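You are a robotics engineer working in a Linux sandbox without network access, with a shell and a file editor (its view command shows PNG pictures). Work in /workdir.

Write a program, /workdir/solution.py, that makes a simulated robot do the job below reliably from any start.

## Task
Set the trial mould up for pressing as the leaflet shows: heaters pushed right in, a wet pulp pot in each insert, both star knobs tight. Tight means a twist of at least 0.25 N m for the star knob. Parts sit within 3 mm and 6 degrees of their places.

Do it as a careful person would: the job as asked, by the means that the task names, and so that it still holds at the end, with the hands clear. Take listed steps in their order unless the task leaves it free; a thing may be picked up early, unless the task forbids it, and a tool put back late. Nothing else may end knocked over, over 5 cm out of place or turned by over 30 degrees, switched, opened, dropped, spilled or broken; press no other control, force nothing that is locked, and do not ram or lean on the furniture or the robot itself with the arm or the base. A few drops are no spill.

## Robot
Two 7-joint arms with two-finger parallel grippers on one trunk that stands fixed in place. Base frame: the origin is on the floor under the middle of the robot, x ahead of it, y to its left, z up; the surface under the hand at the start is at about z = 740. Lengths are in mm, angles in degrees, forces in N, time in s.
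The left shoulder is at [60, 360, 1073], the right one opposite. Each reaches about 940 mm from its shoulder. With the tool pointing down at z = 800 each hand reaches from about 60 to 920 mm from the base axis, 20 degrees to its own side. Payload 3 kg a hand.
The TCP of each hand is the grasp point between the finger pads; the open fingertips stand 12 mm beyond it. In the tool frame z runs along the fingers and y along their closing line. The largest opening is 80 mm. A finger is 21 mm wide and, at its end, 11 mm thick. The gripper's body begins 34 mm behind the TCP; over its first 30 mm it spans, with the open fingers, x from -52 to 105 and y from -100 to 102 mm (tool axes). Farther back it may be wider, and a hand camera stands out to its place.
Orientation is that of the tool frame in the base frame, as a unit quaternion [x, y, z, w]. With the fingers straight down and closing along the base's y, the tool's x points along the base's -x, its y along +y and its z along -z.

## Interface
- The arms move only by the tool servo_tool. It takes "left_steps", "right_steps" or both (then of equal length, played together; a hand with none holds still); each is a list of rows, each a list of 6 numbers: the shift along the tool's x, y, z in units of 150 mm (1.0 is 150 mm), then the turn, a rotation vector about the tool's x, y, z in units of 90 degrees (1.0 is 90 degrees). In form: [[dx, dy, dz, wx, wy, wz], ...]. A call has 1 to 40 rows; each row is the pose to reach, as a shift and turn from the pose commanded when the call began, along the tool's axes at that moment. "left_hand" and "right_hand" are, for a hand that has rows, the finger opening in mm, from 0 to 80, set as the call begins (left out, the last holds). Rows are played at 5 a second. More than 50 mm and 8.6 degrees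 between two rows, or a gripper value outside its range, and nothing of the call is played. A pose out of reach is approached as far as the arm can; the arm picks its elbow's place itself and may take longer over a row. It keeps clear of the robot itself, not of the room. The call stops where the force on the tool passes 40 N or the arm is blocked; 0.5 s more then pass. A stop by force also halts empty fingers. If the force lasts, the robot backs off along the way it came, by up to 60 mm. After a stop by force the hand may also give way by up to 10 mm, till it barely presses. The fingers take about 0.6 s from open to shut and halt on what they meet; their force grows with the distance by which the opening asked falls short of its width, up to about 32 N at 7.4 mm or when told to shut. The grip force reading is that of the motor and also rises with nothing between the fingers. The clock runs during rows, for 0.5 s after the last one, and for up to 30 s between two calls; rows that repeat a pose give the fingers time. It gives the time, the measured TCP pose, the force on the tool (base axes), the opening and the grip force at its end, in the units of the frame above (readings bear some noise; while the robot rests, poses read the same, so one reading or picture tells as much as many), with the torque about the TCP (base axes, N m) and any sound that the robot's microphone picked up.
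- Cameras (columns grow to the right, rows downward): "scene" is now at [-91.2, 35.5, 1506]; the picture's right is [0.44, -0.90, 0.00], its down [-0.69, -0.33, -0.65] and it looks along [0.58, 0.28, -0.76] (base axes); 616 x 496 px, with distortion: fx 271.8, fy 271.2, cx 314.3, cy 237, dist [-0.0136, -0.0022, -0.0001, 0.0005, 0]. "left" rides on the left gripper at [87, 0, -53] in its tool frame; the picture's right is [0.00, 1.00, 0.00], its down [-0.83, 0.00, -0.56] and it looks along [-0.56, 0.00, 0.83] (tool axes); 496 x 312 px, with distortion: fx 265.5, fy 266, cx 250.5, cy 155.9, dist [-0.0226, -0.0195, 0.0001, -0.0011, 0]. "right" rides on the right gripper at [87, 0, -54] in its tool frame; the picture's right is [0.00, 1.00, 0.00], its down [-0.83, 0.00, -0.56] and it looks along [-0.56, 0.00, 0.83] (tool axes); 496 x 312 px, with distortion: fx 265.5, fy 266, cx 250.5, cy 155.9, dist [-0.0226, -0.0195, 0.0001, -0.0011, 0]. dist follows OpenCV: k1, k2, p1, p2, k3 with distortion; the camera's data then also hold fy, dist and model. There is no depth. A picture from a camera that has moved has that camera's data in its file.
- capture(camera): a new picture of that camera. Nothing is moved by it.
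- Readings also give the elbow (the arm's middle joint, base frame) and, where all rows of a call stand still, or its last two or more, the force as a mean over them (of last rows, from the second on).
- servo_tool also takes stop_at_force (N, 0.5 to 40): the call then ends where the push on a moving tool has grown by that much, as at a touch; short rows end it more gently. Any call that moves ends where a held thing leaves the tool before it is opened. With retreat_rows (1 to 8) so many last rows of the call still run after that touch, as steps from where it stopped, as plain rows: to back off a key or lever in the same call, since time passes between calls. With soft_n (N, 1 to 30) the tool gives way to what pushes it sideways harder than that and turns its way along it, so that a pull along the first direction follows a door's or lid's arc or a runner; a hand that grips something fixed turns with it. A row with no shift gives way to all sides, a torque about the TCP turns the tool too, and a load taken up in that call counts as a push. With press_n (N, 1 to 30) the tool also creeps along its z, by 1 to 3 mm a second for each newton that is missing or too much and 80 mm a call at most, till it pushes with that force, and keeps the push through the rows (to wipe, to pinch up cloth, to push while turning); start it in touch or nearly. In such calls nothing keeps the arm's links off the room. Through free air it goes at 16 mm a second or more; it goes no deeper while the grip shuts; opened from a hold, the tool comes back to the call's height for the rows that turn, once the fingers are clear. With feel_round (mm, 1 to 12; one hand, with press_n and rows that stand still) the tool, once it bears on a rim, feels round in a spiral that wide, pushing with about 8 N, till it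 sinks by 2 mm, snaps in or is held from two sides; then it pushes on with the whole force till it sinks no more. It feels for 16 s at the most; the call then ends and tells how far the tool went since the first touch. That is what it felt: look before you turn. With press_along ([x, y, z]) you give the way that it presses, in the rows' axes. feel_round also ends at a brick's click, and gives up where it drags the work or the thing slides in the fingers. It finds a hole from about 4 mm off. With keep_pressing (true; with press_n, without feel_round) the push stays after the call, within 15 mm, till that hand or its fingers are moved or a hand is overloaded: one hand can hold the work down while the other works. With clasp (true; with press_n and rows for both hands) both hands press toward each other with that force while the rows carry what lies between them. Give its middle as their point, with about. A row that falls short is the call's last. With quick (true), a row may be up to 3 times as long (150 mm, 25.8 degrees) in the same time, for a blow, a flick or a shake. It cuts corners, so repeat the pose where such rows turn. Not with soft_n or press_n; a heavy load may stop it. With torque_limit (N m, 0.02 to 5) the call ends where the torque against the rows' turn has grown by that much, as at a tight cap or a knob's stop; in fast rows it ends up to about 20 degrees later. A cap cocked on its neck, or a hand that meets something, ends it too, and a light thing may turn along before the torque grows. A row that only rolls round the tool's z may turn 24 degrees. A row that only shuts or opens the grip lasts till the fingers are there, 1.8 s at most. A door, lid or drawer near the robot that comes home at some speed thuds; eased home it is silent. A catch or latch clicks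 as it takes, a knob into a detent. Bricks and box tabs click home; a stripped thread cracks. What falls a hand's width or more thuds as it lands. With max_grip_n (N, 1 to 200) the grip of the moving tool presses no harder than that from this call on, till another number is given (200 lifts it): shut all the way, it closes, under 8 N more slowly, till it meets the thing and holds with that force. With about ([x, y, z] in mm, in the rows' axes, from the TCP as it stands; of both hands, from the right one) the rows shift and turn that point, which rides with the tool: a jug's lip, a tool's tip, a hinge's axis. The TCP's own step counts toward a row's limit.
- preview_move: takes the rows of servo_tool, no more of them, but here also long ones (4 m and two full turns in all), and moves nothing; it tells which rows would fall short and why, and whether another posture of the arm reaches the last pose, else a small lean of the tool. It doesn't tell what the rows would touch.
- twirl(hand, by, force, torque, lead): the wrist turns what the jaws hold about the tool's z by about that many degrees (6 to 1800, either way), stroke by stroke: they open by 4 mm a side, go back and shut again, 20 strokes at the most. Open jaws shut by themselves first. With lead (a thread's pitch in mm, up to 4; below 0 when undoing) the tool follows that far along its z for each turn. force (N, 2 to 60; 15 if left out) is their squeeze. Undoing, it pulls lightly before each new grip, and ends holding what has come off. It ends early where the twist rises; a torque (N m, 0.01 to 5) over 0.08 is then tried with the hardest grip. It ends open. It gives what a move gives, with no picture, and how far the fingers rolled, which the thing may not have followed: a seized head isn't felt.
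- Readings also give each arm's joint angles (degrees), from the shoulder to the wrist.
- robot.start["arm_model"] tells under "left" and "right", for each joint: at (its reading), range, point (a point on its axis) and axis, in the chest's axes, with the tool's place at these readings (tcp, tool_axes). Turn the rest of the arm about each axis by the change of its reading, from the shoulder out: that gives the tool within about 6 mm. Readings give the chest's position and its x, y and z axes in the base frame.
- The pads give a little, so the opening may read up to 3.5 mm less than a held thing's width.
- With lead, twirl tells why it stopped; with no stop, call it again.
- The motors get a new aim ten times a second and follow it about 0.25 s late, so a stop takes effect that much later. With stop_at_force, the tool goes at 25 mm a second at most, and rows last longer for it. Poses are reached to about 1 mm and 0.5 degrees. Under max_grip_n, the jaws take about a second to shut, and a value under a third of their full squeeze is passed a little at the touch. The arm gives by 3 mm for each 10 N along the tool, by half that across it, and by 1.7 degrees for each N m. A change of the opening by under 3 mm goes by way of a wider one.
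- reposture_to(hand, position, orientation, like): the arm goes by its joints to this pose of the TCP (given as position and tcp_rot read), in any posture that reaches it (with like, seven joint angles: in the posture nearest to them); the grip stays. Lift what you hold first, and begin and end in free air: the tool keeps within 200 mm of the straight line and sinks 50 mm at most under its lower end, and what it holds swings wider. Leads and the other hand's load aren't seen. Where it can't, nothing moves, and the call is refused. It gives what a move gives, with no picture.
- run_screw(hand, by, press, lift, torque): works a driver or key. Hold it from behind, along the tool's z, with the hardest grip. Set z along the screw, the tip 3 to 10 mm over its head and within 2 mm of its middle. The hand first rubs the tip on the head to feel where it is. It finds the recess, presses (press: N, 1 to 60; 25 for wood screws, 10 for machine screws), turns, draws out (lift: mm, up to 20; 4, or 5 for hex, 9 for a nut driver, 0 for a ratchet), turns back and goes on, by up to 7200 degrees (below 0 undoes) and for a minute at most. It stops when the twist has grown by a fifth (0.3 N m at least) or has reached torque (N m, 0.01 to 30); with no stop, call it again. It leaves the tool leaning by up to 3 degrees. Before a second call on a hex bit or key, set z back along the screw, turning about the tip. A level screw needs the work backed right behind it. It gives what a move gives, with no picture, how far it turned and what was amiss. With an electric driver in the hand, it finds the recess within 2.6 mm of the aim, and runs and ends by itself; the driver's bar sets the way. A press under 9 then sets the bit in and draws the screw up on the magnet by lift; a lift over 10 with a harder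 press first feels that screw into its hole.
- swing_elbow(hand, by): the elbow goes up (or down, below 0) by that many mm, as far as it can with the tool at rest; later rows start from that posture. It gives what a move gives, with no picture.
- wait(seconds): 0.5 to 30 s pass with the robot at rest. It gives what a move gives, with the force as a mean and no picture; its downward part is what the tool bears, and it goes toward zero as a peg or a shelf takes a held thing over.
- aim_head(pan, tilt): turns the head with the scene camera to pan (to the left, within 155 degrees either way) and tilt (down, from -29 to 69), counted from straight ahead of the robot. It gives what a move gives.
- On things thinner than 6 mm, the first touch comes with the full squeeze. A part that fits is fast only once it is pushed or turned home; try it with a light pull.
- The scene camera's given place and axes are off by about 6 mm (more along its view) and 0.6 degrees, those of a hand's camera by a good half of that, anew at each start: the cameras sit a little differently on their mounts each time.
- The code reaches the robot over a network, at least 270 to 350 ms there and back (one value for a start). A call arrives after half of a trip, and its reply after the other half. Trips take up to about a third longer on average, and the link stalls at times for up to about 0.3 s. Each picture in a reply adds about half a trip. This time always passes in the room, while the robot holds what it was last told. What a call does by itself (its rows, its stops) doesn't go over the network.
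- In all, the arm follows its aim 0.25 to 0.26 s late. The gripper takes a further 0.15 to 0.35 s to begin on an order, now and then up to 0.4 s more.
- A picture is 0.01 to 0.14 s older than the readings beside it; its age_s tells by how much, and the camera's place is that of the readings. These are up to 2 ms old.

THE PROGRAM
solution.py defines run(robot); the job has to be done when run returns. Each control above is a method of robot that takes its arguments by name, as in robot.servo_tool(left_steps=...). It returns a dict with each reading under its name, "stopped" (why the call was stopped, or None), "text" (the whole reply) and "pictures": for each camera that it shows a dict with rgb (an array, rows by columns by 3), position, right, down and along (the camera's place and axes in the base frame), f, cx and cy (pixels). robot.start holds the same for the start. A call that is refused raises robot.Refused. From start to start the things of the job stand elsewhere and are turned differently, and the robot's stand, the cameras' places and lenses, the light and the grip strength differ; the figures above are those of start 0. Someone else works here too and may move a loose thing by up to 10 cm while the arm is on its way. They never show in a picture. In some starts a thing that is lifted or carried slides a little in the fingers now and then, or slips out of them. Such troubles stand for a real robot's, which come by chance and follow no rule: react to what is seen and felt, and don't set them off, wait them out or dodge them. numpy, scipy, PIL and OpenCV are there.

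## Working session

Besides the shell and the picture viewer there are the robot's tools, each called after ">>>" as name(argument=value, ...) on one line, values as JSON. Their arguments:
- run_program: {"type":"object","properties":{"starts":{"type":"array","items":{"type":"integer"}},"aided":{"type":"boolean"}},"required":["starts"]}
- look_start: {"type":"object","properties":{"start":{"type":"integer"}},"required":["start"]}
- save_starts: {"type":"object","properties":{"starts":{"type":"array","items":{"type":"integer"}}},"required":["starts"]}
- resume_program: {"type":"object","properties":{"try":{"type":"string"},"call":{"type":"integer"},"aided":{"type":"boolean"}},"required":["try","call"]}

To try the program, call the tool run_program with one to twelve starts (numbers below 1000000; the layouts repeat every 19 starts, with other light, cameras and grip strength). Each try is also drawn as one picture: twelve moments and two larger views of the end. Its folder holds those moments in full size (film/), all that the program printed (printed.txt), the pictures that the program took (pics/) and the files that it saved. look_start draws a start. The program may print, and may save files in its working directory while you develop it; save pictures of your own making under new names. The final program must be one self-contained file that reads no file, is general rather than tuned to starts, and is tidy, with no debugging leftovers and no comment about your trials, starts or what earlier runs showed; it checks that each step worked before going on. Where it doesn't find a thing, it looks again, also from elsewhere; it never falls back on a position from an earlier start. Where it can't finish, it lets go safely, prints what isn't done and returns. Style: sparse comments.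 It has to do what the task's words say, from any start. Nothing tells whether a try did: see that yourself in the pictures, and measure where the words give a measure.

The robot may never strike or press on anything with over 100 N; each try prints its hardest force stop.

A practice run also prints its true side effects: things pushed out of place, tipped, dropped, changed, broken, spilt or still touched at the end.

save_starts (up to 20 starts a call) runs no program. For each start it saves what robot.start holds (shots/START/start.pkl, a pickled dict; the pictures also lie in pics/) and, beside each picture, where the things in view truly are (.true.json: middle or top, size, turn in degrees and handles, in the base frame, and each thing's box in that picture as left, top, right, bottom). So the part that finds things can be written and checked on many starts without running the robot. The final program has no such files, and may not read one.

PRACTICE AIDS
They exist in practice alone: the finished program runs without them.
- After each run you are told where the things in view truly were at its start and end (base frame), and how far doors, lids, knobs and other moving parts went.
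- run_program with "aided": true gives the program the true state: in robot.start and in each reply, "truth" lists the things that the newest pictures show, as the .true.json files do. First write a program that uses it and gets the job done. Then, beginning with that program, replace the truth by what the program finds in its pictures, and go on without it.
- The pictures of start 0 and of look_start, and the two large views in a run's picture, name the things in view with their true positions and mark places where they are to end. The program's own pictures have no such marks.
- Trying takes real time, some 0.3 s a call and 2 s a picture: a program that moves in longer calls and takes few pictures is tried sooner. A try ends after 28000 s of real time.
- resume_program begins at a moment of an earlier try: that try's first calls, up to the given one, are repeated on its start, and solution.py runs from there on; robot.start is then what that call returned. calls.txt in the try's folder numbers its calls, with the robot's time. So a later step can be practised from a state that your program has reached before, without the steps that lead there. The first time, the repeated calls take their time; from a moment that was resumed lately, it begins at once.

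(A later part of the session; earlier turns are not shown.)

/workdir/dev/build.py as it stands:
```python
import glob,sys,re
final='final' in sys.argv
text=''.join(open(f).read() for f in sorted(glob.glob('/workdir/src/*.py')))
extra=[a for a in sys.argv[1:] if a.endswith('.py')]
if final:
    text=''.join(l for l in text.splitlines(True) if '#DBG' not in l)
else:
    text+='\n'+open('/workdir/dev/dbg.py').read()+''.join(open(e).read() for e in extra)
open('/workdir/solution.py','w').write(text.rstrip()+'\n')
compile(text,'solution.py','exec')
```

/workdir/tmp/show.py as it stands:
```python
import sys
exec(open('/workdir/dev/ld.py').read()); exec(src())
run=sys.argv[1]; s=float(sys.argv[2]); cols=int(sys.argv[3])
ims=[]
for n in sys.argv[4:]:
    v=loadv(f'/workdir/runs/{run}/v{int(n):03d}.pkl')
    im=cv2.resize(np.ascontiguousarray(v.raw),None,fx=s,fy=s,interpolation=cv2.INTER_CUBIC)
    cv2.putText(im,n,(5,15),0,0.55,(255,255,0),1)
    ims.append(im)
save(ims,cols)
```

```bash
cd /workdir; sed -n 271,520p src/g_job.py
```

```text
        yaw = self.work_yaw(arm, kind)
        self.travel(arm, np.r_[self.base.point(x, y, z) + turn(yaw * EZ) @ vec(*shift, 0), yaw, 0, 0], 80)
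        return arm.look()

    def inspect(self, arm, kind, seat):
        """Looks at the base afresh, if need be from several places, and tells how far a part is from its seat."""
        found, off = False, np.inf
        self.base.fitted.append((kind, seat))
        try:
            for shift in VIEWPOINTS:
                view = self.view_base(arm, kind, seat[1], shift)
                found |= self.bench.locate_base([view])
                off = min(off, misplacement(view, self.base.parts()[-1]))
                if found and off < TOLERANCE:
                    break
        finally:
            self.base.fitted.pop()
        if not found:
            raise Setback("the mould's base isn't seen")
        return off

    def present(self, kind, parts=None):
        """Fetches a part and looks at the base from over its seat; returns the arm and its pose with the part home."""
        parts = parts or self.bench.loose(kind)
        if not parts:
            raise Setback(f"no {kind.name} is seen")
        arm = self.fetch(parts)
        self.travel(arm, np.r_[at_height(self.seating(arm, arm.load), 900), self.work_yaw(arm, kind), 0, 0])
        if kind is not PLATE:
            view = arm.look()
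            view.paint(view.clear, arm.load.carried(arm.pose).solid(3))
            self.base.refit([view])
        home = self.seating(arm, arm.load)
        if home is None:
            raise Setback(f"the {kind.name} can't be brought to its seat")
        if kind is not HEATER:
            if arm.load.level:
                self.travel(arm, shifted(home, 70 * EZ))
            arm.glide(shifted(home, LEAD_IN[kind] * EZ))
        return arm, home

    def clear_lane(self, y):
        """Moves parts out of the way to a bore, all but one heater, which it returns."""
        boxes = hand_boxes(HEATER.opening, corners((-82, -9, -6), (13, 9, 13)))
        lane = [np.r_[self.base.point(x, y, 767), self.base.yaw, 0, 0] for x in np.linspace(LANE_START, -110, 4)]
        for _ in range(6):
            blocking = [part for part in self.bench.parts if min(clearance(part.top(), pose, boxes) for pose in lane) < 10]
            others = [part for part in blocking if part.kind is not HEATER]
            if not others and len(blocking) < 2:
                return blocking
            self.set_down(self.pick((others or blocking)[:1]))
        raise Setback("the way to the heater bores isn't clear")

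    def sweep_lane(self, y):
        """Eases a holder that juts into the way to a bore aside, with the shut fingertips."""
        x, across, _ = (self.base.local(self.bench.clutter) - y * EY).T
        jutting = across[(x > LANE_START - 14) & (x < -88) & (abs(across) < 25)]
        DBG.log("jutting", len(jutting))  #DBG
        if len(jutting) < 6:
            return False
        side = np.sign(jutting.mean())
        edge = max((side * jutting).min(), -6)
        arm = self.handier_arm(self.base.point(LANE_START, y, TABLE))
        for x in np.linspace(-100, LANE_START, 3):
            start, end = (self.base.point(x, y + side * offset, TABLE + 15) for offset in (edge - 24, 18))
            self.travel(arm, np.r_[start + 30 * EZ, self.base.yaw, 0, 0], 0)
            if not arm.touch(start, 4):
                arm.touch(end, 12)
                arm.glide(start)
        self.survey()
        return True

    def fit_heater(self, seat):
        x, y, z = seat
        in_lane = self.clear_lane(y)
        if self.sweep_lane(y):
            in_lane = self.clear_lane(y)
        arm, home = self.present(HEATER, in_lane)

        def at(head, yaw=0.0, lean=0.0):
            return arm.load.placing(self.base.point(head, y, z), home[3] + yaw, lean, 0)

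        def depth():
            return self.base.local(arm.load.carried(arm.pose).place)[0]

        self.travel(arm, shifted(at(LANE_START), 35 * EZ))
        if arm.touch(at(LANE_START), 5):
            raise Setback("the heater met something before the base")
        for poke in POKES:
            arm.glide(at(LANE_START + 3, *poke), 5)
            if not arm.touch(at(-120, *poke), 5, slow=16) or depth() > -126:
                break
            arm.glide(arm.position - 6 * heading(self.base.yaw), 6)
        else:
            raise Setback("the heater doesn't find its bore")
        DBG.log("poke", POKES.index(poke), poke)  #DBG
        arm.touch(at(-76, *poke), 14)
        if depth() < -100:
            arm.touch(at(LANE_START, *poke), 20)
            raise Setback("the heater sticks in its bore")
        behind = self.behind_heater(seat, x - depth())
        arm.release()
        arm.glide(behind, 15)
        arm.set_fingers(0)
        self.push_heater(arm, seat)
        return arm

    def behind_heater(self, seat, out):
        return np.r_[self.base.point(*seat + vec(-32 - out, 0, 9)), self.base.yaw, 0, 0]

    def push_heater(self, arm, seat, out=None):
        """Pushes a heater home with the shut fingertips, going behind it first if told how far it is out."""
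        if out is not None:
            self.travel(arm, shifted(self.behind_heater(seat, out), 35 * EZ), 0)
            if arm.touch(self.behind_heater(seat, out), 5):
                raise Setback("the fingers met something behind the heater")
        arm.touch(self.behind_heater(seat, -17), 18, slow=14)
        arm.glide(arm.position - 14 * heading(self.base.yaw), 10)
        arm.rise(815)

    def fit_upright(self, kind):
        arm, home = self.present(kind)
        if kind is POT:
            if not arm.touch(shifted(home, -2 * EZ), 3, slow=18) or arm.pose[2] > home[2] + 14:
                raise Setback("the pot doesn't go into its insert")
        else:
            force = 12 if kind is PLATE else 8
            arm.touch(shifted(home, -7 * EZ), force, slow=11)
            for search in ({}, {"feel_round": 5}, {"feel_round": 8}):
                if arm.pose[2] > home[2] + 3.5:
                    arm.play([arm.pose] * 4, press_n=10, press_along=(-EZ @ arm.axes).tolist(), **search)
                    arm.touch(at_height(arm.pose, min(home[2], arm.pose[2]) - 7), force, slow=11)
            if arm.pose[2] > home[2] + 4.5:
                raise Setback(f"the {kind.name} doesn't go home")
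        arm.release()
        arm.rise(890)
        return arm

    def fit_knob(self):
        arm, home = self.present(KNOB)
        if not arm.touch(home, 4, slow=16):
            raise Setback("the star knob doesn't meet its post")
        arm.load = None
        self.tighten(arm)
        return arm

    def tighten(self, arm, seat=None):
        """Screws down the knob that is in the fingers, or the one that is on a given post."""
        if seat is not None:
            home = np.r_[self.base.point(*seat) + KNOB.grip * EZ, self.work_yaw(arm, KNOB), 0, 0]
            self.travel(arm, shifted(home, 40 * EZ), KNOB.opening)
            arm.touch(shifted(home, 3 * EZ), 4)
        tight = False
        for _ in range(7):
            reply = self.robot.twirl(hand=arm.name, by=900, force=15, torque=0.4, lead=1.25)
            arm.took(reply, arm.pose)
            arm.adopt_reading()
            tight = "rose to the torque" in (reply["stopped"] or "")
            if tight or arm.width < KNOB.radius:
                break
        arm.rise(900)
        if not tight:
            raise Setback("the star knob doesn't get tight")

    def mend(self, kind, seat):
        """Finishes a part that is already on its way into its seat; returns the arm used, or None."""
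        arm = self.handier_arm(self.base.point(*seat))
        off = self.inspect(arm, kind, seat)
        if kind is KNOB and off < 10:
            self.tighten(arm, seat)
        elif kind is HEATER and off < np.inf:
            self.push_heater(arm, seat, off)
        elif off > TOLERANCE:
            return None
        return arm

    def free_hands(self):
        for arm in self.arms:
            if self.base and arm.pose[2] < 890:
                arm.rise(arm.pose[2] + 50)
            if arm.load:
                self.set_down(arm)

    def advance(self, kind, again):
        """Fits the next part of a kind and sees that it sits right."""
        if again or not self.base:
            self.free_hands()
            self.survey()
        if kind is HEATER and not again:
            self.base.put_off_lanes_near([heater.place for heater in self.bench.loose(HEATER)])
        seat = self.base.next_seat(kind)
        DBG.log("STEP", len(self.base.fitted), kind.name, seat)  #DBG
        arm = self.mend(kind, seat) if again else None
        if not arm:
            arm = self.fit_heater(seat) if kind is HEATER else self.fit_knob() if kind is KNOB else self.fit_upright(kind)
        if self.inspect(arm, kind, seat) > TOLERANCE:
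            raise Setback(f"the {kind.name} isn't seen in its seat")
        self.base.fitted.append((kind, seat))

    def review(self, again):
        """Sees that the heaters and the sensor are still home."""
        if again:
            self.free_hands()
        arm = self.handier_arm(self.base.point(0, 0, BASE_TOP))
        view = self.view_base(arm, HEATER, (0, -60, 60)[again % 3])
        self.base.refit([view])
        for (kind, seat), part in zip(self.base.fitted, self.base.parts()):
            off = misplacement(view, part) if kind in (HEATER, SENSOR) else 0
            if off > TOLERANCE:
                if kind is HEATER and off < np.inf:
                    self.push_heater(arm, seat, off)
                raise Setback(f"a {kind.name} isn't seen in its seat any more")

    def leave(self, again):
        if again < 3:
            self.free_hands()
        for arm in self.arms if self.base else ():
            self.park(arm)

    def persist(self, step, *arguments):
        """Tries a step several times; returns what still went wrong, or None."""
        for again in range(6):
            try:
                return step(*arguments, again)
            except (Setback, self.robot.Refused) as setback:
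                trouble = setback
                DBG.setback(setback)  #DBG
        return trouble


def run(robot):
    job = Job(robot)
    steps = [kind for kind in SEATS for _ in range(kind.count)]
    for done, kind in enumerate(steps):
        trouble = job.persist(job.advance, kind)
        if trouble:
            print(f"Stopped, as {trouble}. Not fitted: {', '.join(kind.name for kind in steps[done:])}.")
            break
    else:
        trouble = job.persist(job.review)
        print(f"Not sure of the result: {trouble}." if trouble else "The mould is set up for pressing.")
    trouble = job.persist(job.leave)
    if trouble:
        print(f"The hands aren't parked: {trouble}.")
```

```bash
cd /workdir; python3 dev/build.py; wc -l solution.py; cat dev/lg.py dev/st.py dev/show.py
```

```text
1764 solution.py
import sys,re
L=open(f'/workdir/runs/{sys.argv[1]}/log.txt').read().split('\n')
t0,t1=float(sys.argv[2]),float(sys.argv[3]); t=0; x=len(sys.argv)>4
for l in L:
    m=re.match(r'  M ([\d.]+)',l)
    if m: t=float(m[1])
    if t0<=t<=t1 and 'survey<' not in l and not re.match(r'  P v\d+$',l) and not l.startswith(('leaflet','calib')) and (x or 'anchor<' not in l and not l.startswith(('base fit','plates'))):
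        l=l.replace('play<','').replace('move<','').replace('<complete','').replace("stopped in row","row").replace("the force on the tool changed by as much as was asked; the commanded pose now li","TOUCH")
        if not x: l=re.sub(r' r \[.*?\]','',l); l=re.sub(r' T \[.*?\]','',l); l=re.sub(r' J \[.*?\]','',l); l=re.sub(r'(<\w+)(<\w+)+',r'\1',l); l=re.sub(r'(\d)\.0\b',r'\1',l)
        l=re.sub(r'\((left|right) hand\)','',l); l=re.sub(r'\s+',' ',l).replace('[ ','[').replace(' ]',']').replace(', ',' ').replace(' aim','')
        print(l[:330 if x else 170])
import sys,glob,re
for d in sorted(glob.glob(f'/workdir/runs/{sys.argv[1]}_*')):
    L=open(d+'/log.txt').read().split('\n')
    step=[l for l in L if l.startswith('STEP')][-1]
    print(d.split('/')[-1],step,[l[8:60] for l in L if l.startswith('SETBACK')])
import sys
exec(open('/workdir/dev/ld.py').read()); exec(src())
ims=[]
for a in sys.argv[3:]:
    r,n=a.split(':'); v=loadv(glob.glob(f'/workdir/runs/{r.split("_")[0]}_start{r.split("_")[1]}/v{int(n):03d}.pkl')[0])
    s=float(sys.argv[1]); im=cv2.resize(np.ascontiguousarray(v.raw),None,fx=s,fy=s,interpolation=cv2.INTER_CUBIC)
    cv2.putText(im,a,(5,15),0,0.55,(255,255,0),1); ims.append(im)
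save(ims,int(sys.argv[2]))
```

>>> run_program(starts=[58,62,72], aided=true)

```text
start 58: the program ran to its end; ended at 1375 s after 584 calls; force stops 6, the hardest at 40 N; side effects: none; picture: runs/040_start58/film.png
truly, at the start (base frame, mm): cartridge heater middle [536.0, -7.0, 764.0], turned -55.0 degrees; cavity insert middle [461.0, 432.0, 760.0], turned -23.0 degrees; wet pulp pot middle [475.0, 312.0, 756.0], turned -50.0 degrees; cartridge heater middle [569.0, -55.0, 764.0], turned -55.0 degrees; cavity insert middle [460.0, 507.0, 760.0], turned -90.0 degrees; wet pulp pot middle [571.0, 420.0, 756.0], turned -58.0 degrees; cartridge heater middle [603.0, -102.0, 764.0], turned -55.0 degrees; cavity insert middle [431.0, 596.0, 760.0], turned -33.0 degrees; wet pulp pot middle [552.0, 627.0, 756.0], turned -67.0 degrees; heat sensor middle [432.0, 161.0, 759.0], turned 98.0 degrees; punch plate middle [630.0, 637.0, 758.0], turned -82.0 degrees; stop sleeve middle [494.0, 167.0, 758.0], turned 18.0 degrees; stop sleeve middle [741.0, -95.0, 758.0], turned 96.0 degrees; star knob middle [574.0, -259.0, 749.0], turned -144.0 degrees; star knob middle [827.0, -118.0, 749.0], turned -69.0 degrees; white sensor block middle [495.0, -210.0, 749.0], turned -90.0 degrees
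truly, at the end (base frame, mm): cartridge heater middle [577.0, 136.0, 764.0], turned -90.0 degrees; cavity insert middle [605.0, 137.0, 800.0], turned -23.0 degrees; cartridge heater middle [577.0, 200.0, 764.0], turned -90.0 degrees; cavity insert middle [605.0, 264.0, 800.0], turned -59.0 degrees; cartridge heater middle [577.0, 264.0, 764.0], turned -90.0 degrees; cavity insert middle [605.0, 200.0, 800.0], turned -33.0 degrees; heat sensor middle [566.0, 169.0, 800.0], turned 98.0 degrees; punch plate middle [605.0, 200.0, 818.0], turned 90.0 degrees; stop sleeve middle [605.0, 90.0, 810.0], turned -13.0 degrees; stop sleeve middle [605.0, 310.0, 810.0], turned -48.0 degrees; star knob middle [602.0, 23.0, 749.0], turned 162.0 degrees; star knob middle [605.0, 90.0, 846.0], turned -7.0 degrees; white sensor block middle [495.0, -210.0, 749.0], turned -90.0 degrees; white plate rest middle [684.0, 527.0, 758.0], turned -87.0 degrees
740 SB the star knob doesn't get tight
1050 SB grasp failed
1058 SB grasp failed
1068 SB grasp failed
1076 SB the left arm stopped: stopped in row 20 (left hand): the force on the 
1132 SB the left arm stopped: stopped in row 20 (left hand): the force on the 
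1190 SB the left arm stopped: stopped in row 20 (left hand): the force on the 
1250 SB the left arm stopped: stopped in row 19 (left hand): the force on the 
1308 SB the left arm stopped: stopped in row 20 (left hand): the force on the 
1366 SB the left arm stopped: stopped in row 20 (left hand): the force on the 
Stopped, as the left arm stopped: stopped in row 20 (left hand): the force on the tool passed its limit at 40 N (the readings are from after the stop); the commanded pose is now the measured one. Not fitted: star knob.

start 62: the program ran to its end; ended at 1160 s after 374 calls; force stops 0; side effects: none; picture: runs/040_start62/film.png
truly, at the start (base frame, mm): cartridge heater middle [423.0, 38.0, 764.0], turned -100.0 degrees; cavity insert middle [411.0, 327.0, 760.0], turned 149.0 degrees; wet pulp pot middle [488.0, 440.0, 756.0], turned -82.0 degrees; cartridge heater middle [413.0, -19.0, 764.0], turned -100.0 degrees; cavity insert middle [394.0, 446.0, 760.0], turned 118.0 degrees; wet pulp pot middle [564.0, 476.0, 756.0], turned -116.0 degrees; cartridge heater middle [403.0, -76.0, 764.0], turned -100.0 degrees; cavity insert middle [381.0, 635.0, 760.0], turned -178.0 degrees; wet pulp pot middle [578.0, 602.0, 756.0], turned 9.0 degrees; heat sensor middle [672.0, 97.0, 759.0], turned 75.0 degrees; punch plate middle [707.0, 523.0, 759.0], turned 80.0 degrees; stop sleeve middle [518.0, 70.0, 758.0], turned 26.0 degrees; stop sleeve middle [380.0, 170.0, 758.0], turned 42.0 degrees; star knob middle [615.0, -71.0, 749.0], turned 93.0 degrees; star knob middle [659.0, -144.0, 749.0], turned 132.0 degrees; white sensor block middle [445.0, -160.0, 749.0], turned -90.0 degrees
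truly, at the end (base frame, mm): cartridge heater middle [527.0, 314.0, 764.0], turned -90.0 degrees; cavity insert middle [555.0, 314.0, 800.0], turned 104.0 degrees; wet pulp pot middle [555.0, 250.0, 810.0], turned -79.0 degrees; cartridge heater middle [527.0, 250.0, 764.0], turned -90.0 degrees; cavity insert middle [555.0, 187.0, 800.0], turned 101.0 degrees; wet pulp pot middle [555.0, 186.0, 810.0], turned -86.0 degrees; cartridge heater middle [527.0, 186.0, 764.0], turned -90.0 degrees; cavity insert middle [555.0, 250.0, 800.0], turned -176.0 degrees; wet pulp pot middle [555.0, 314.0, 810.0], turned -22.0 degrees; heat sensor middle [516.0, 218.0, 800.0], turned 7.0 degrees; punch plate middle [555.0, 250.0, 818.0], turned 90.0 degrees; stop sleeve middle [554.0, 360.0, 810.0], turned -112.0 degrees; stop sleeve middle [555.0, 140.0, 810.0], turned 43.0 degrees; star knob middle [555.0, 140.0, 846.0], turned 134.0 degrees; star knob middle [555.0, 360.0, 846.0], turned -163.0 degrees; white plate rest middle [654.0, 492.0, 758.0], turned -90.0 degrees
577 SB the left arm stopped: stopped in row 2 (left hand): the held thing lef
The mould is set up for pressing.

start 72: the program ran to its end; ended at 1396 s after 483 calls; force stops 0; side effects: none; picture: runs/040_start72/film.png
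truly, at the start (base frame, mm): cartridge heater middle [362.0, -31.0, 764.0], turned -82.0 degrees; cavity insert middle [387.0, 268.0, 760.0], turned -56.0 degrees; wet pulp pot middle [489.0, 377.0, 756.0], turned 51.0 degrees; cartridge heater middle [369.0, -89.0, 764.0], turned -82.0 degrees; cavity insert middle [372.0, 380.0, 760.0], turned -144.0 degrees; wet pulp pot middle [421.0, 472.0, 756.0], turned 160.0 degrees; cartridge heater middle [377.0, -146.0, 764.0], turned -82.0 degrees; cavity insert middle [511.0, 646.0, 760.0], turned 128.0 degrees; wet pulp pot middle [417.0, 585.0, 756.0], turned 10.0 degrees; heat sensor middle [660.0, 5.0, 759.0], turned 6.0 degrees; punch plate middle [642.0, 447.0, 758.0], turned -105.0 degrees; stop sleeve middle [709.0, -184.0, 758.0], turned -125.0 degrees; stop sleeve middle [580.0, -56.0, 758.0], turned -150.0 degrees; star knob middle [485.0, -220.0, 749.0], turned 162.0 degrees; star knob middle [551.0, -241.0, 749.0], turned 121.0 degrees; mould base middle [505.0, 150.0, 794.0], turned -90.0 degrees
truly, at the end (base frame, mm): cartridge heater middle [477.0, 150.0, 764.0], turned 90.0 degrees; cavity insert middle [505.0, 214.0, 800.0], turned 14.0 degrees; wet pulp pot middle [504.0, 214.0, 810.0], turned 6.0 degrees; cartridge heater middle [477.0, 86.0, 764.0], turned -90.0 degrees; cavity insert middle [505.0, 151.0, 800.0], turned -144.0 degrees; wet pulp pot middle [504.0, 86.0, 810.0], turned 161.0 degrees; cartridge heater middle [477.0, 214.0, 764.0], turned -90.0 degrees; cavity insert middle [505.0, 86.0, 800.0], turned 127.0 degrees; wet pulp pot middle [505.0, 151.0, 810.0], turned 10.0 degrees; heat sensor middle [466.0, 118.0, 800.0], turned 97.0 degrees; punch plate middle [505.0,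 150.0, 818.0], turned -90.0 degrees; stop sleeve middle [505.0, 260.0, 810.0], turned -142.0 degrees; stop sleeve middle [505.0, 40.0, 810.0], turned -139.0 degrees; star knob middle [505.0, 40.0, 846.0], turned 135.0 degrees; star knob middle [505.0, 260.0, 846.0], turned 130.0 degrees; white sensor block middle [395.0, -260.0, 749.0], turned -90.0 degrees
152 SB the heater slipped from the fingers
708 SB the sleeve slipped from the fingers
857 SB the left arm stopped: stopped in row 2 (left hand): the held thing lef
The mould is set up for pressing.
```

View /workdir/runs/040_start58/film.png

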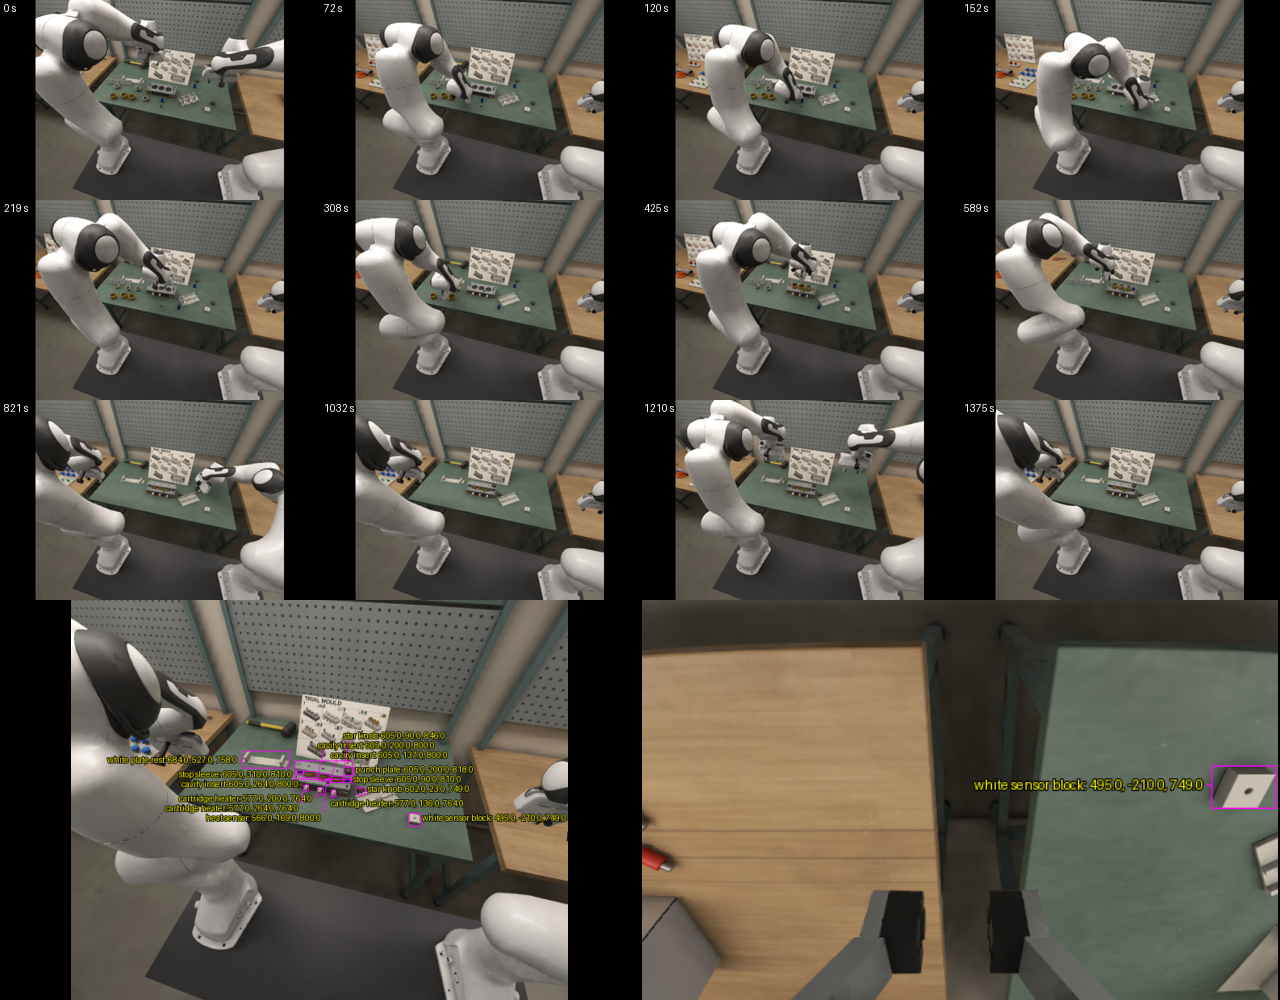

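```bash
cd /workdir; python3 dev/lg.py 040_start58 690 800
```

```text
 M 690.2 r grip<pick [575. -258.4 754.] 90 0 0 d [-3.9 1.7 0.1] F [-0.4 -0.4 0] w 36 37.2 
 P v078 r knob [572 -259 749] y-144 t1
 M 696.6 r travel<present [604.3 92.9 900.] 90 0 0 d [-5.5 2.5 1.8] F [0 0.3 -0.2] w 36 37 
 P v079 insert [605 137 800] y-23 t0 lp pot [605 137 810] y-57 t0 sleeve [605 90 810] y-13 t0 r knob [599 94 896] y-144 t1
 M 698.5 r glide<present [604.4 92.6 870.1] 90 0 0 d [-5.1 1.1 -0.3] F [0.7 -0.1 0.6] w 36 37.1 
 M 700.9 r touch<fit_knob [604.4 92.6 852.1] 90 0 0 d [-3.2 1.2 9.2] F [-0.3 0.5 -0.3] w 36 37 ['row 8 : the force on the tool changed by as much as was asked; the comman
 M 738.1 r tighten<fit_knob [604.4 92.6 861.3] 90 0 0 d [-1.9 0.7 -2.2] F [0 -0.1 -0.2] w 0 0 ['fingers rolled: 350' 'strokes: 3' 'stopped: the grip shut on nothing']
 M 739.5 r glide<rise [602.5 93.3 900.] 100 0 0 d [0.4 -2.7 -0.3] F [0.2 -0.3 -0.4] w 0 0 
SETBACK the star knob doesn't get tight
 M 747 r travel<park [400. -500. 980.] -0 0 0 d [-2.5 -2.6 -0.7] F [-0.8 0.4 0.2] w 0 0 
 P v087 insert [605 137 800] y-23 t0 lp pot [605 137 810] y-57 t0 sleeve [605 90 810] y-13 t0
BENCH [604.33 199.6 0.] 0.3 [('r knob' [602 22 740] 0 0 0) ('r knob' [826 -119 740] 0 0 0)]
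STEP 13 star knob (0 -110 838)
 M 777.3 r travel<park [400. -500. 980.] -0 0 0 d [-1.1 0.8 0.] F [0.8 -0.2 -0.1] w 20.6 0 
 M 785.6 l travel<view_base [604.7 124.6 915.] -90 0 0 d [-0.4 0. 1.5] F [-1 0 0.1] w 79.7 0.1 
 P v092 heater [577 136 764] y-90 t90 insert [605 137 800] y-23 t0 lp pot [605 137 810] y-57 t0 sleeve [605 90 810] y-13 t0
misplaced star knob []
 M 787.8 l travel<view_base [629.8 99.9 915.] -90 0 0 d [-0.6 0.2 2.9] F [-0.1 0.2 0.1] w 79.7 0 
 P v093 insert [605 137 800] y-23 t0 lp pot [605 137 810] y-57 t0 sleeve [605 90 810] y-13 t0
misplaced star knob []
 M 790.2 l travel<view_base [574.6 139.6 915.] -90 0 0 d [0.9 -1.1 1.8] F [-0.6 -0.9 0.3] w 79.7 0.1 
 P v094 heater [577 136 764] y-90 t90 insert [605 137 800] y-23 t0 lp pot [605 137 810] y-57 t0 sensor [566 169 800] y98 t0
misplaced star knob []
grasp right star knob [826.03 -119.46 756.73 70. 24. 0.] 24 94
 M 798.5 l travel<park [392. 650. 980.] -0 0 0 d [-0.6 -1.1 -0.6] F [0.6 -0.5 -0.2] w 79.7 0 
```

```bash
cd /workdir; python3 dev/lg.py 040_start58 660 740 x | cut -c1-300
```

```text
 M 660.5 l glide<present [604.5 200.5 868.7] -90 0 0 d [-0.2 0.4 -0.9] r [0. 0.2 -0.4] F [0.4 0.7 -4.5] T [-0.01 0.0 0.02] w 47.7 36.6 J [8 21 9 124 -5 36 -70] 
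 M 663.8 l touch<fit_upright<advance [604.5 200.5 825.7] -90 0 0 d [-0.2 -1.5 11.3] r [0. 0.5 0.1] F [0.3 -1.9 -3.8] T [0.04 0.03 0.13] w 47.7 36.3 J [10 25 6 123 -5 33 -70] ['row 13 : the force on the tool changed by as much as was asked; the commanded pose now l']
 M 665.4 l fit_upright<advance<persist [604.5 200.5 837.] -90 0 0 d [-0.4 -1.5 -0.3] r [0.2 0.2 0.2] F [-2.1 -2.2 5.5] T [0.03 0.18 0.04] w 47.7 36.7 J [10 25 6 123 -5 32 -70] 
 M 667.3 l touch<fit_upright<advance [604.1 199. 825.7] -90 -0 -0 d [1.7 0.3 6.4] r [0.1 -0.1 -0.] F [0.1 -0.4 -1.5] T [-0.04 0.0 0.06] w 47.7 37.1 J [10 25 6 123 -5 32 -70] ['row 6 : TOUCH']
 M 669.2 l set_fingers<release<fit_upright [604.1 199. 832.1] -90 -0 -0 d [1.4 1.4 -0.1] r [0.1 -0.1 -0.] F [-0.3 0.1 0.1] T [0.01 -0.04 0.02] w 62.0 0.1 J [10 25 6 123 -5 32 -70] 
 M 670.6 l glide<rise [604.1 199. 890.] -90 -0 -0 d [0.2 2. -0.5] r [-0.1 -0.1 0.] F [0.4 0.9 -0.4] T [0.01 0.02 0.04] w 62.0 0.1 J [9 18 7 123 -4 38 -71] 
 M 671.6 l anchor<travel<view_base<inspect [604.1 199. 890.] -90 -0 -0 d [0.4 -0.5 0.4] r [0.1 -0.1 -0.] F [0.1 -0.3 0.1] T [0.01 0.0 -0.01] w 62.0 0.1 J [9 18 7 124 -4 38 -71] 
 M 673.6 l travel<view_base [604.6 236.3 915.] -90 0 0 d [-0.7 0.2 2.8] r [0.1 0.1 0.2] F [0.1 0.3 -0.4] T [-0.01 0.0 0.0] w 79.7 0.0 J [6 14 7 125 -3 41 -75] 
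 P v076 lp pot [606.0 200.0 810.0] y-49 t0 insert [605.0 264.0 800.0] y-59 t0 heater [577.0 264.0 764.0] y-90 t90 insert [605.0 200.0 800.0] y-33 t0 lp pot [605.0 265.0 810.0] y-28 t0 plate [605.0 201.0 818.0] y90 t0 d base [605.0 200.0 794.0] y-90 t0
base fit [603.99 200.71 -0.05 -0.26] 0.97 57
misplaced punch plate [array([0.35 -0.97 -1.25])]
STEP 13 star knob (0.0 -110.0 838.0)
grasp right star knob [574.84 -259.37 754. 90. -0. 0.] 0 2
 M 679.7 l travel<park [392. 650. 980.] -0 0 0 d [-0.5 -2.2 -0.4] r [0.1 -0. 0.] F [-0.3 -0.1 0.8] T [0.0 -0.03 -0.02] w 79.7 0.0 J [-22 -12 -19 146 -5 45 -37] 
 M 683.7 r travel<pick [574.8 -259.4 802.] 90 0 0 d [-5.3 3.4 0.5] r [-0.2 0. -0.3] F [0.1 0.3 0.4] T [0.01 0.01 -0.01] w 55.9 0.0 J [4 24 7 133 -8 23 -73] 
 P v077 r knob [574.0 -259.0 749.0] y-144 t0
sight star knob [575.03 -258.35 740.] [0.19 1.01 0.] 0.98 [0. 0. 0.]
grasp right star knob [575.03 -258.35 754. 90. -0. 0.] 0 1
 M 685.6 r pick<fetch [575. -258.4 792.4] 90 0 0 d [-5.2 1.5 0.3] r [-0.2 -0.2 0.1] F [0.0 -0.2 -0.5] T [0.01 0.0 -0.03] w 55.9 0.0 J [4 26 7 132 -8 22 -73] 
 M 688.2 r touch<pick<fetch [575. -258.4 754.] 90 0 0 d [-4.1 1.7 0.2] r [-0.1 -0.2 0.1] F [0.3 -0.5 -0.1] T [0.02 -0.01 -0.02] w 55.9 0.1 J [4 32 6 130 -10 18 -72] 
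 M 690.2 r grip<pick<fetch [575. -258.4 754.] 90 0 0 d [-3.9 1.7 0.1] r [-0. -0.3 0.1] F [-0.4 -0.4 0.0] T [-0.01 0.01 -0.01] w 36.0 37.2 J [4 32 6 130 -10 18 -72] 
 P v078 r knob [572.0 -259.0 749.0] y-144 t1
 M 696.6 r travel<present [604.3 92.9 900.] 90 0 0 d [-5.5 2.5 1.8] r [-0. -0.3 0.1] F [0.0 0.3 -0.2] T [-0.05 0.0 -0.02] w 36.0 37.0 J [30 39 13 88 -10 54 -44] 
 P v079 insert [605.0 137.0 800.0] y-23 t0 lp pot [605.0 137.0 810.0] y-57 t0 sleeve [605.0 90.0 810.0] y-13 t0 r knob [599.0 94.0 896.0] y-144 t1
base fit [604.91 200.01 -0.13 0.18] 0.96 71
 M 698.5 r glide<present [604.4 92.6 870.1] 90 0 0 d [-5.1 1.1 -0.3] r [-0.2 -0.2 0.2] F [0.7 -0.1 0.6] T [0.0 0.03 -0.02] w 36.0 37.1 J [30 41 12 89 -11 51 -44] 
 M 700.9 r touch<fit_knob<advance [604.4 92.6 852.1] 90 0 0 d [-3.2 1.2 9.2] r [-0.2 -0.2 0.2] F [-0.3 0.5 -0.3] T [0.0 0.03 0.01] w 36.0 37.0 J [30 42 12 88 -11 50 -44] ['row 8 : the force on the tool changed by as much as was asked; the commanded pose now l']
 M 738.1 r tighten<fit_knob<advance<persist [604.4 92.6 861.3] 90 0 0 d [-1.9 0.7 -2.2] r [0.2 0.2 9.7] F [0.0 -0.1 -0.2] T [-0.02 0.02 -0.01] w 0.0 0.0 J [25 44 18 88 -16 51 -51] ['fingers rolled: 350.0' 'strokes: 3' 'stopped: the grip shut on nothing']
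 M 739.5 r glide<rise [602.5 93.3 900.] 100 0 0 d [0.4 -2.7 -0.3] r [-0.1 0.1 0.] F [0.2 -0.3 -0.4] T [0.0 0.0 -0.01] w 0.0 0.0 J [24 40 19 88 -14 54 -52] 
SETBACK the star knob doesn't get tight
```

```bash
cd /workdir; python3 dev/lg.py 040_start58 1020 1135 x | cut -c1-300
```

```text
 M 1021.3 r glide<rise [604.3 90.6 900.] 90 1 -1 d [0.7 0.6 0.4] r [0.2 0. 0.] F [-0.5 -0.1 0.5] T [0.0 -0.01 0.01] w 55.1 0.1 J [22 40 22 89 -17 53 -41] 
 M 1022.9 r anchor<travel<view_base<inspect [604.3 90.6 900.] 90 1 -1 d [-1. -0.8 0.9] r [-0.3 -0. 0.1] F [-0.5 -0.3 -0.4] T [-0.02 -0.01 0.03] w 55.1 0.1 J [39 38 1 89 -2 52 -50] 
 M 1024.9 r travel<view_base [604.9 55.1 915.] 90 0 0 d [-0.3 -0.2 1.3] r [0.2 -0.2 -0.1] F [0.3 0.1 -0.6] T [0.01 -0.03 0.01] w 80.0 0.0 J [36 33 2 94 -1 52 -52] 
 P v100 sleeve [605.0 90.0 810.0] y-13 t0 r knob [602.0 23.0 749.0] y162 t180 r knob [605.0 90.0 846.0] y-8 t0
base fit [605.04 199.69 0.01 -0.29] 0.97 102
misplaced star knob [array([-0.12 -1.52 0.])]
STEP 14 star knob (0.0 110.0 838.0)
grasp left star knob [601.74 22.25 754. -90. -0. 0.] 0 257
 M 1031.9 r travel<park [400. -500. 980.] -0 0 0 d [0.1 0.7 0.8] r [0. 0.1 0.] F [0.4 0.1 -0.4] T [0.03 0.01 0.02] w 80.0 0.0 J [1 -26 -25 158 -15 47 -11] 
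 M 1033.7 l anchor<travel<pick<fetch [392. 650. 980.] -0 0 0 d [0. -0.7 0.3] r [-0.1 0. 0.] F [0.2 0.9 -0.2] T [-0.03 0.0 -0.04] w 79.7 0.0 J [-41 -11 0 146 0 45 -41] 
 M 1041.0 l travel<pick [601.7 22.2 802.] -90 0 0 d [-2.3 0.9 2.3] r [-0.2 -0.1 -0.] F [0.2 0.1 1.2] T [0.05 0.01 -0.01] w 55.7 0.0 J [8 41 25 106 -26 39 -42] 
 P v101 r knob [602.0 23.0 749.0] y162 t180
 M 1043.5 l glide<rise [601.7 22.2 912.] -90 0 0 d [0.3 -0.2 -0.9] r [-0.2 -0.1 -0.] F [-0.5 -0.7 -0.2] T [0.01 0.0 0.01] w 55.7 0.0 J [4 30 31 106 -19 49 -46] 
 P v102 r knob [602.0 23.0 749.0] y162 t180
 M 1046.7 l glide<sight [601.7 22.2 802.] -90 0 0 d [-0. 1. -1.] r [-0.3 -0. -0.] F [-1.0 -0.1 0.2] T [0.01 0.0 0.01] w 55.7 0.1 J [8 41 25 106 -26 38 -42] 
sight star knob [601.86 23.97 740.] [0.12 1.72 0.] 0.98 [0. 0. 0.]
grasp left star knob [601.86 23.97 754. -90. -0. 0.] 0 254
 M 1048.5 l pick<fetch [601.9 24. 792.4] -90 0 0 d [-0.7 -0.8 3.6] r [0.8 -0.3 0.5] F [-0.7 1.3 8.5] T [0.69 -0.13 0.13] w 55.7 0.1 J [9 42 24 105 -27 39 -41] 
 M 1049.8 l touch<pick<fetch [601.9 24. 754.] -90 0 0 d [-0.3 -0.3 41.8] r [0.8 -0.3 0.6] F [-0.5 0.5 0.7] T [0.08 -0.01 0.01] w 55.7 0.0 J [9 42 24 105 -27 39 -41] ['row 2 : TOUCH']
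SETBACK grasp failed
 M 1050.8 l glide<pick [601.9 24. 802.] -90 0 0 d [-0.5 -0.3 0.6] r [0.2 0.2 -0.] F [-0.1 0.1 0.6] T [-0.02 0.0 -0.01] w 55.7 0.2 J [8 41 25 106 -26 39 -42] 
grasp left star knob [601.86 23.97 754. -60. -0. 0.] 0 253
 M 1052.3 l anchor<travel<pick<fetch [601.9 24. 802.] -90 0 0 d [0.2 -0.9 1.2] r [0.2 0.2 -0.] F [-0.7 0.8 -0.4] T [0.02 -0.02 -0.01] w 55.7 0.0 J [8 41 25 105 -26 39 -42] 
 M 1054.9 l travel<pick [601.9 24. 802.] -60 0 0 d [1. -1.6 2.9] r [0.3 -0.2 0.1] F [2.9 -0.7 4.7] T [0.29 -0.02 -0.19] w 55.7 0.2 J [14 40 19 106 -20 38 -15] 
 P v103 r knob [602.0 23.0 749.0] y162 t180
sight star knob [601.15 24.69 740.] [-0.71 0.72 0.] 0.97 [0. 0. 0.]
grasp left star knob [601.15 24.69 754. -60. -0. 0.] 0 254
 M 1057.2 l pick<fetch [601.1 24.7 792.4] -60 0 0 d [2.2 -2.9 7.3] r [1.1 -0.6 -0.4] F [3.1 -3.3 13.2] T [0.9 -0.05 -0.29] w 55.7 0.1 J [14 40 18 105 -21 38 -15] 
 M 1058.5 l touch<pick<fetch [601.1 24.7 754.] -60 0 0 d [3.9 -1.4 45.8] r [1.8 -0.5 -0.8] F [-0.5 -0.7 0.6] T [0.03 0.02 0.02] w 55.7 0.2 J [15 40 18 105 -22 38 -14] ['row 3 : TOUCH']
SETBACK grasp failed
 M 1059.5 l glide<pick [601.1 24.7 802.] -60 0 0 d [2.6 -0.9 -0.7] r [1.5 -0.8 -0.6] F [0.1 0.4 0.4] T [-0.01 -0.01 0.03] w 55.7 0.2 J [15 40 18 105 -21 38 -15] 
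grasp left star knob [601.15 24.69 754. -120. -0. 0.] 0 253
 M 1061.2 l anchor<travel<pick<fetch [601.1 24.7 802.] -60 0 0 d [0.4 -1.3 2.] r [0.5 0.1 -0.7] F [3.6 -4.8 1.0] T [0.33 0.24 -0.31] w 55.7 0.0 J [14 40 19 105 -20 38 -16] 
 M 1064.6 l travel<pick [601.1 24.7 802.] -120 0 0 d [-0.5 -1.8 -0.2] r [0.1 0.1 0.] F [-0.5 -1.4 0.2] T [0.09 -0.04 0.0] w 55.7 0.1 J [5 42 29 105 -31 40 -69] 
 P v104 r knob [602.0 23.0 749.0] y162 t180
sight star knob [602.19 25.47 740.] [1.04 0.78 0.] 0.87 [0. 0. 0.]
grasp left star knob [602.19 25.47 754. -120. -0. 0.] 0 254
 M 1066.9 l pick<fetch [602.2 25.5 792.4] -120 0 0 d [-1. -3.8 5.8] r [1. -0.4 0.5] F [-4.9 -3.0 11.1] T [0.7 -0.11 0.34] w 55.7 0.1 J [6 43 28 105 -31 40 -68] 
 M 1068.1 l touch<pick<fetch [602.2 25.5 754.] -120 0 0 d [-0.9 -2.5 44.1] r [1.5 -0.2 0.5] F [-1.6 -3.1 2.2] T [0.26 -0.1 0.11] w 55.7 0.1 J [6 43 28 104 -31 41 -68] ['row 2 : TOUCH']
SETBACK grasp failed
 M 1069.2 l glide<pick [602.2 25.5 802.] -120 0 0 d [-1.8 -0.9 0.5] r [0.5 -0.1 0.3] F [-1.9 -2.9 0.7] T [0.15 -0.1 0.06] w 55.7 0.0 J [5 42 28 105 -31 40 -68] 
grasp left star knob [602.19 25.47 754. -30. -0. 0.] 0 254
 M 1070.7 l anchor<travel<pick<fetch [602.2 25.5 802.] -120 0 0 d [-1.7 -0.7 0.8] r [0.4 -0.2 0.4] F [-4.1 -3.1 1.8] T [0.22 -0.21 0.26] w 55.7 0.1 J [5 42 28 105 -31 40 -68] 
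 M 1075.5 l travel<pick [602.2 25.5 802.] -30 0 0 d [-1.6 -2.3 20.7] r [0.2 -0.1 -0.3] F [0.6 0.7 3.1] T [0.11 0.01 -0.03] w 55.7 0.0 J [18 36 14 107 -14 38 10] ['row 20 : the force on the tool passed its limit at 40 N (the readings are from after the']
SETBACK the left arm stopped: row 20 : the force on the tool passed its limit at 40 N (the readings are from after the stop); the commanded pose is now the measured one
 M 1077.0 l glide<rise [600.6 23.2 872.7] -30 -0 0 d [-1.3 4.5 1.5] r [-0.2 0.1 0.] F [-0.2 0.4 0.4] T [0.01 0.0 -0.01] w 55.7 0.1 J [17 30 16 108 -12 43 9] 
 M 1084.6 l travel<park [392. 650. 980.] -0 0 0 d [2.2 -0.4 -0.9] r [-0. -0.1 0.1] F [0.2 -0.2 -0.8] T [-0.01 -0.02 0.0] w 55.7 0.1 J [-25 -11 -16 145 -4 45 -38] 
 P v109 insert [605.0 264.0 800.0] y-59 t0 lp pot [605.0 265.0 810.0] y-28 t0
base fit [604.16 199.76 0.11 -0.52] 0.94 355
BENCH [604.16 199.76 0.] 0.1 [('r knob' [602.0 23.0 740.0] 0 0 0)]
STEP 14 star knob (0.0 110.0 838.0)
 M 1111.5 r anchor<travel<park<engage [381.9 -40. 977.2] 0 -34 0 d [-0.8 0.2 -1.2] r [0. -0. 0.] F [0.2 -0.9 -0.3] T [0.03 -0.02 -0.01] w 20.2 0.0 J [27 7 10 123 19 78 29] 
 M 1116.3 r travel<park [400. -500. 980.] -0 0 0 d [1.5 -2.7 -1.3] r [0.1 0.3 -0.1] F [-0.7 0.6 -0.1] T [0.0 -0.02 -0.03] w 20.2 0.1 J [-4 -25 -20 157 -11 47 -14] 
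 M 1121.0 l travel<view_base [603.9 344.8 915.] -90 0 0 d [0. -0.5 -0.3] r [-0.1 -0.2 -0.1] F [0.2 0.0 0.3] T [0.01 -0.01 -0.03] w 80.0 0.0 J [-14 13 15 128 -5 39 -85] 
 P v117 sleeve [605.0 310.0 810.0] y-48 t0
base fit [603.77 201.08 -0.13 -0.07] 0.99 104
misplaced star knob []
 M 1123.1 l travel<view_base [629. 320.3 915.] -90 0 0 d [1.2 -2.2 -1.6] r [0. -0.2 0.1] F [0.5 -0.4 0.1] T [0.04 0.0 0.02] w 80.0 0.0 J [-11 17 16 122 -7 42 -81] 
 P v118 sleeve [605.0 310.0 810.0] y-48 t0
base fit [604.98 201.33 -0.02 -0.13] 0.99 103
misplaced star knob []
 M 1125.5 l travel<view_base [574.4 360.6 915.] -90 0 0 d [1.6 -2. -1.6] r [0.1 -0.2 0.2] F [-1.5 -0.4 -0.2] T [-0.03 0.0 0.0] w 80.0 0.0 J [-15 8 15 134 -4 38 -87] 
base fit [604.19 201.88 -0.06 -0.31] 1.0 90
misplaced star knob []
grasp left star knob [601.81 23.02 754. -150. -0. 0.] 0 256
 M 1131.6 l travel<pick [601.8 23. 802.] -150 0 0 d [-1.8 0.8 25.3] r [0.3 0.3 0.3] F [-1.2 -1.4 2.2] T [0.2 0.0 0.07] w 55.8 0.0 J [8 38 26 106 -24 41 -103] ['row 20 : the force on the tool passed its limit at 40 N (the readings are from after the']
SETBACK the left arm stopped: row 20 : the force on the tool passed its limit at 40 N (the readings are from after the stop); the commanded pose is now the measured one
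 M 1133.0 l glide<rise [600. 23.8 877.3] -150 0 -0 d [0.7 -1.5 -3.] r [-0.2 -0.2 -0.1] F [-0.2 -0.8 0.9] T [0.01 0.03 0.01] w 55.8 0.1 J [6 33 28 107 -21 46 -104] 
```

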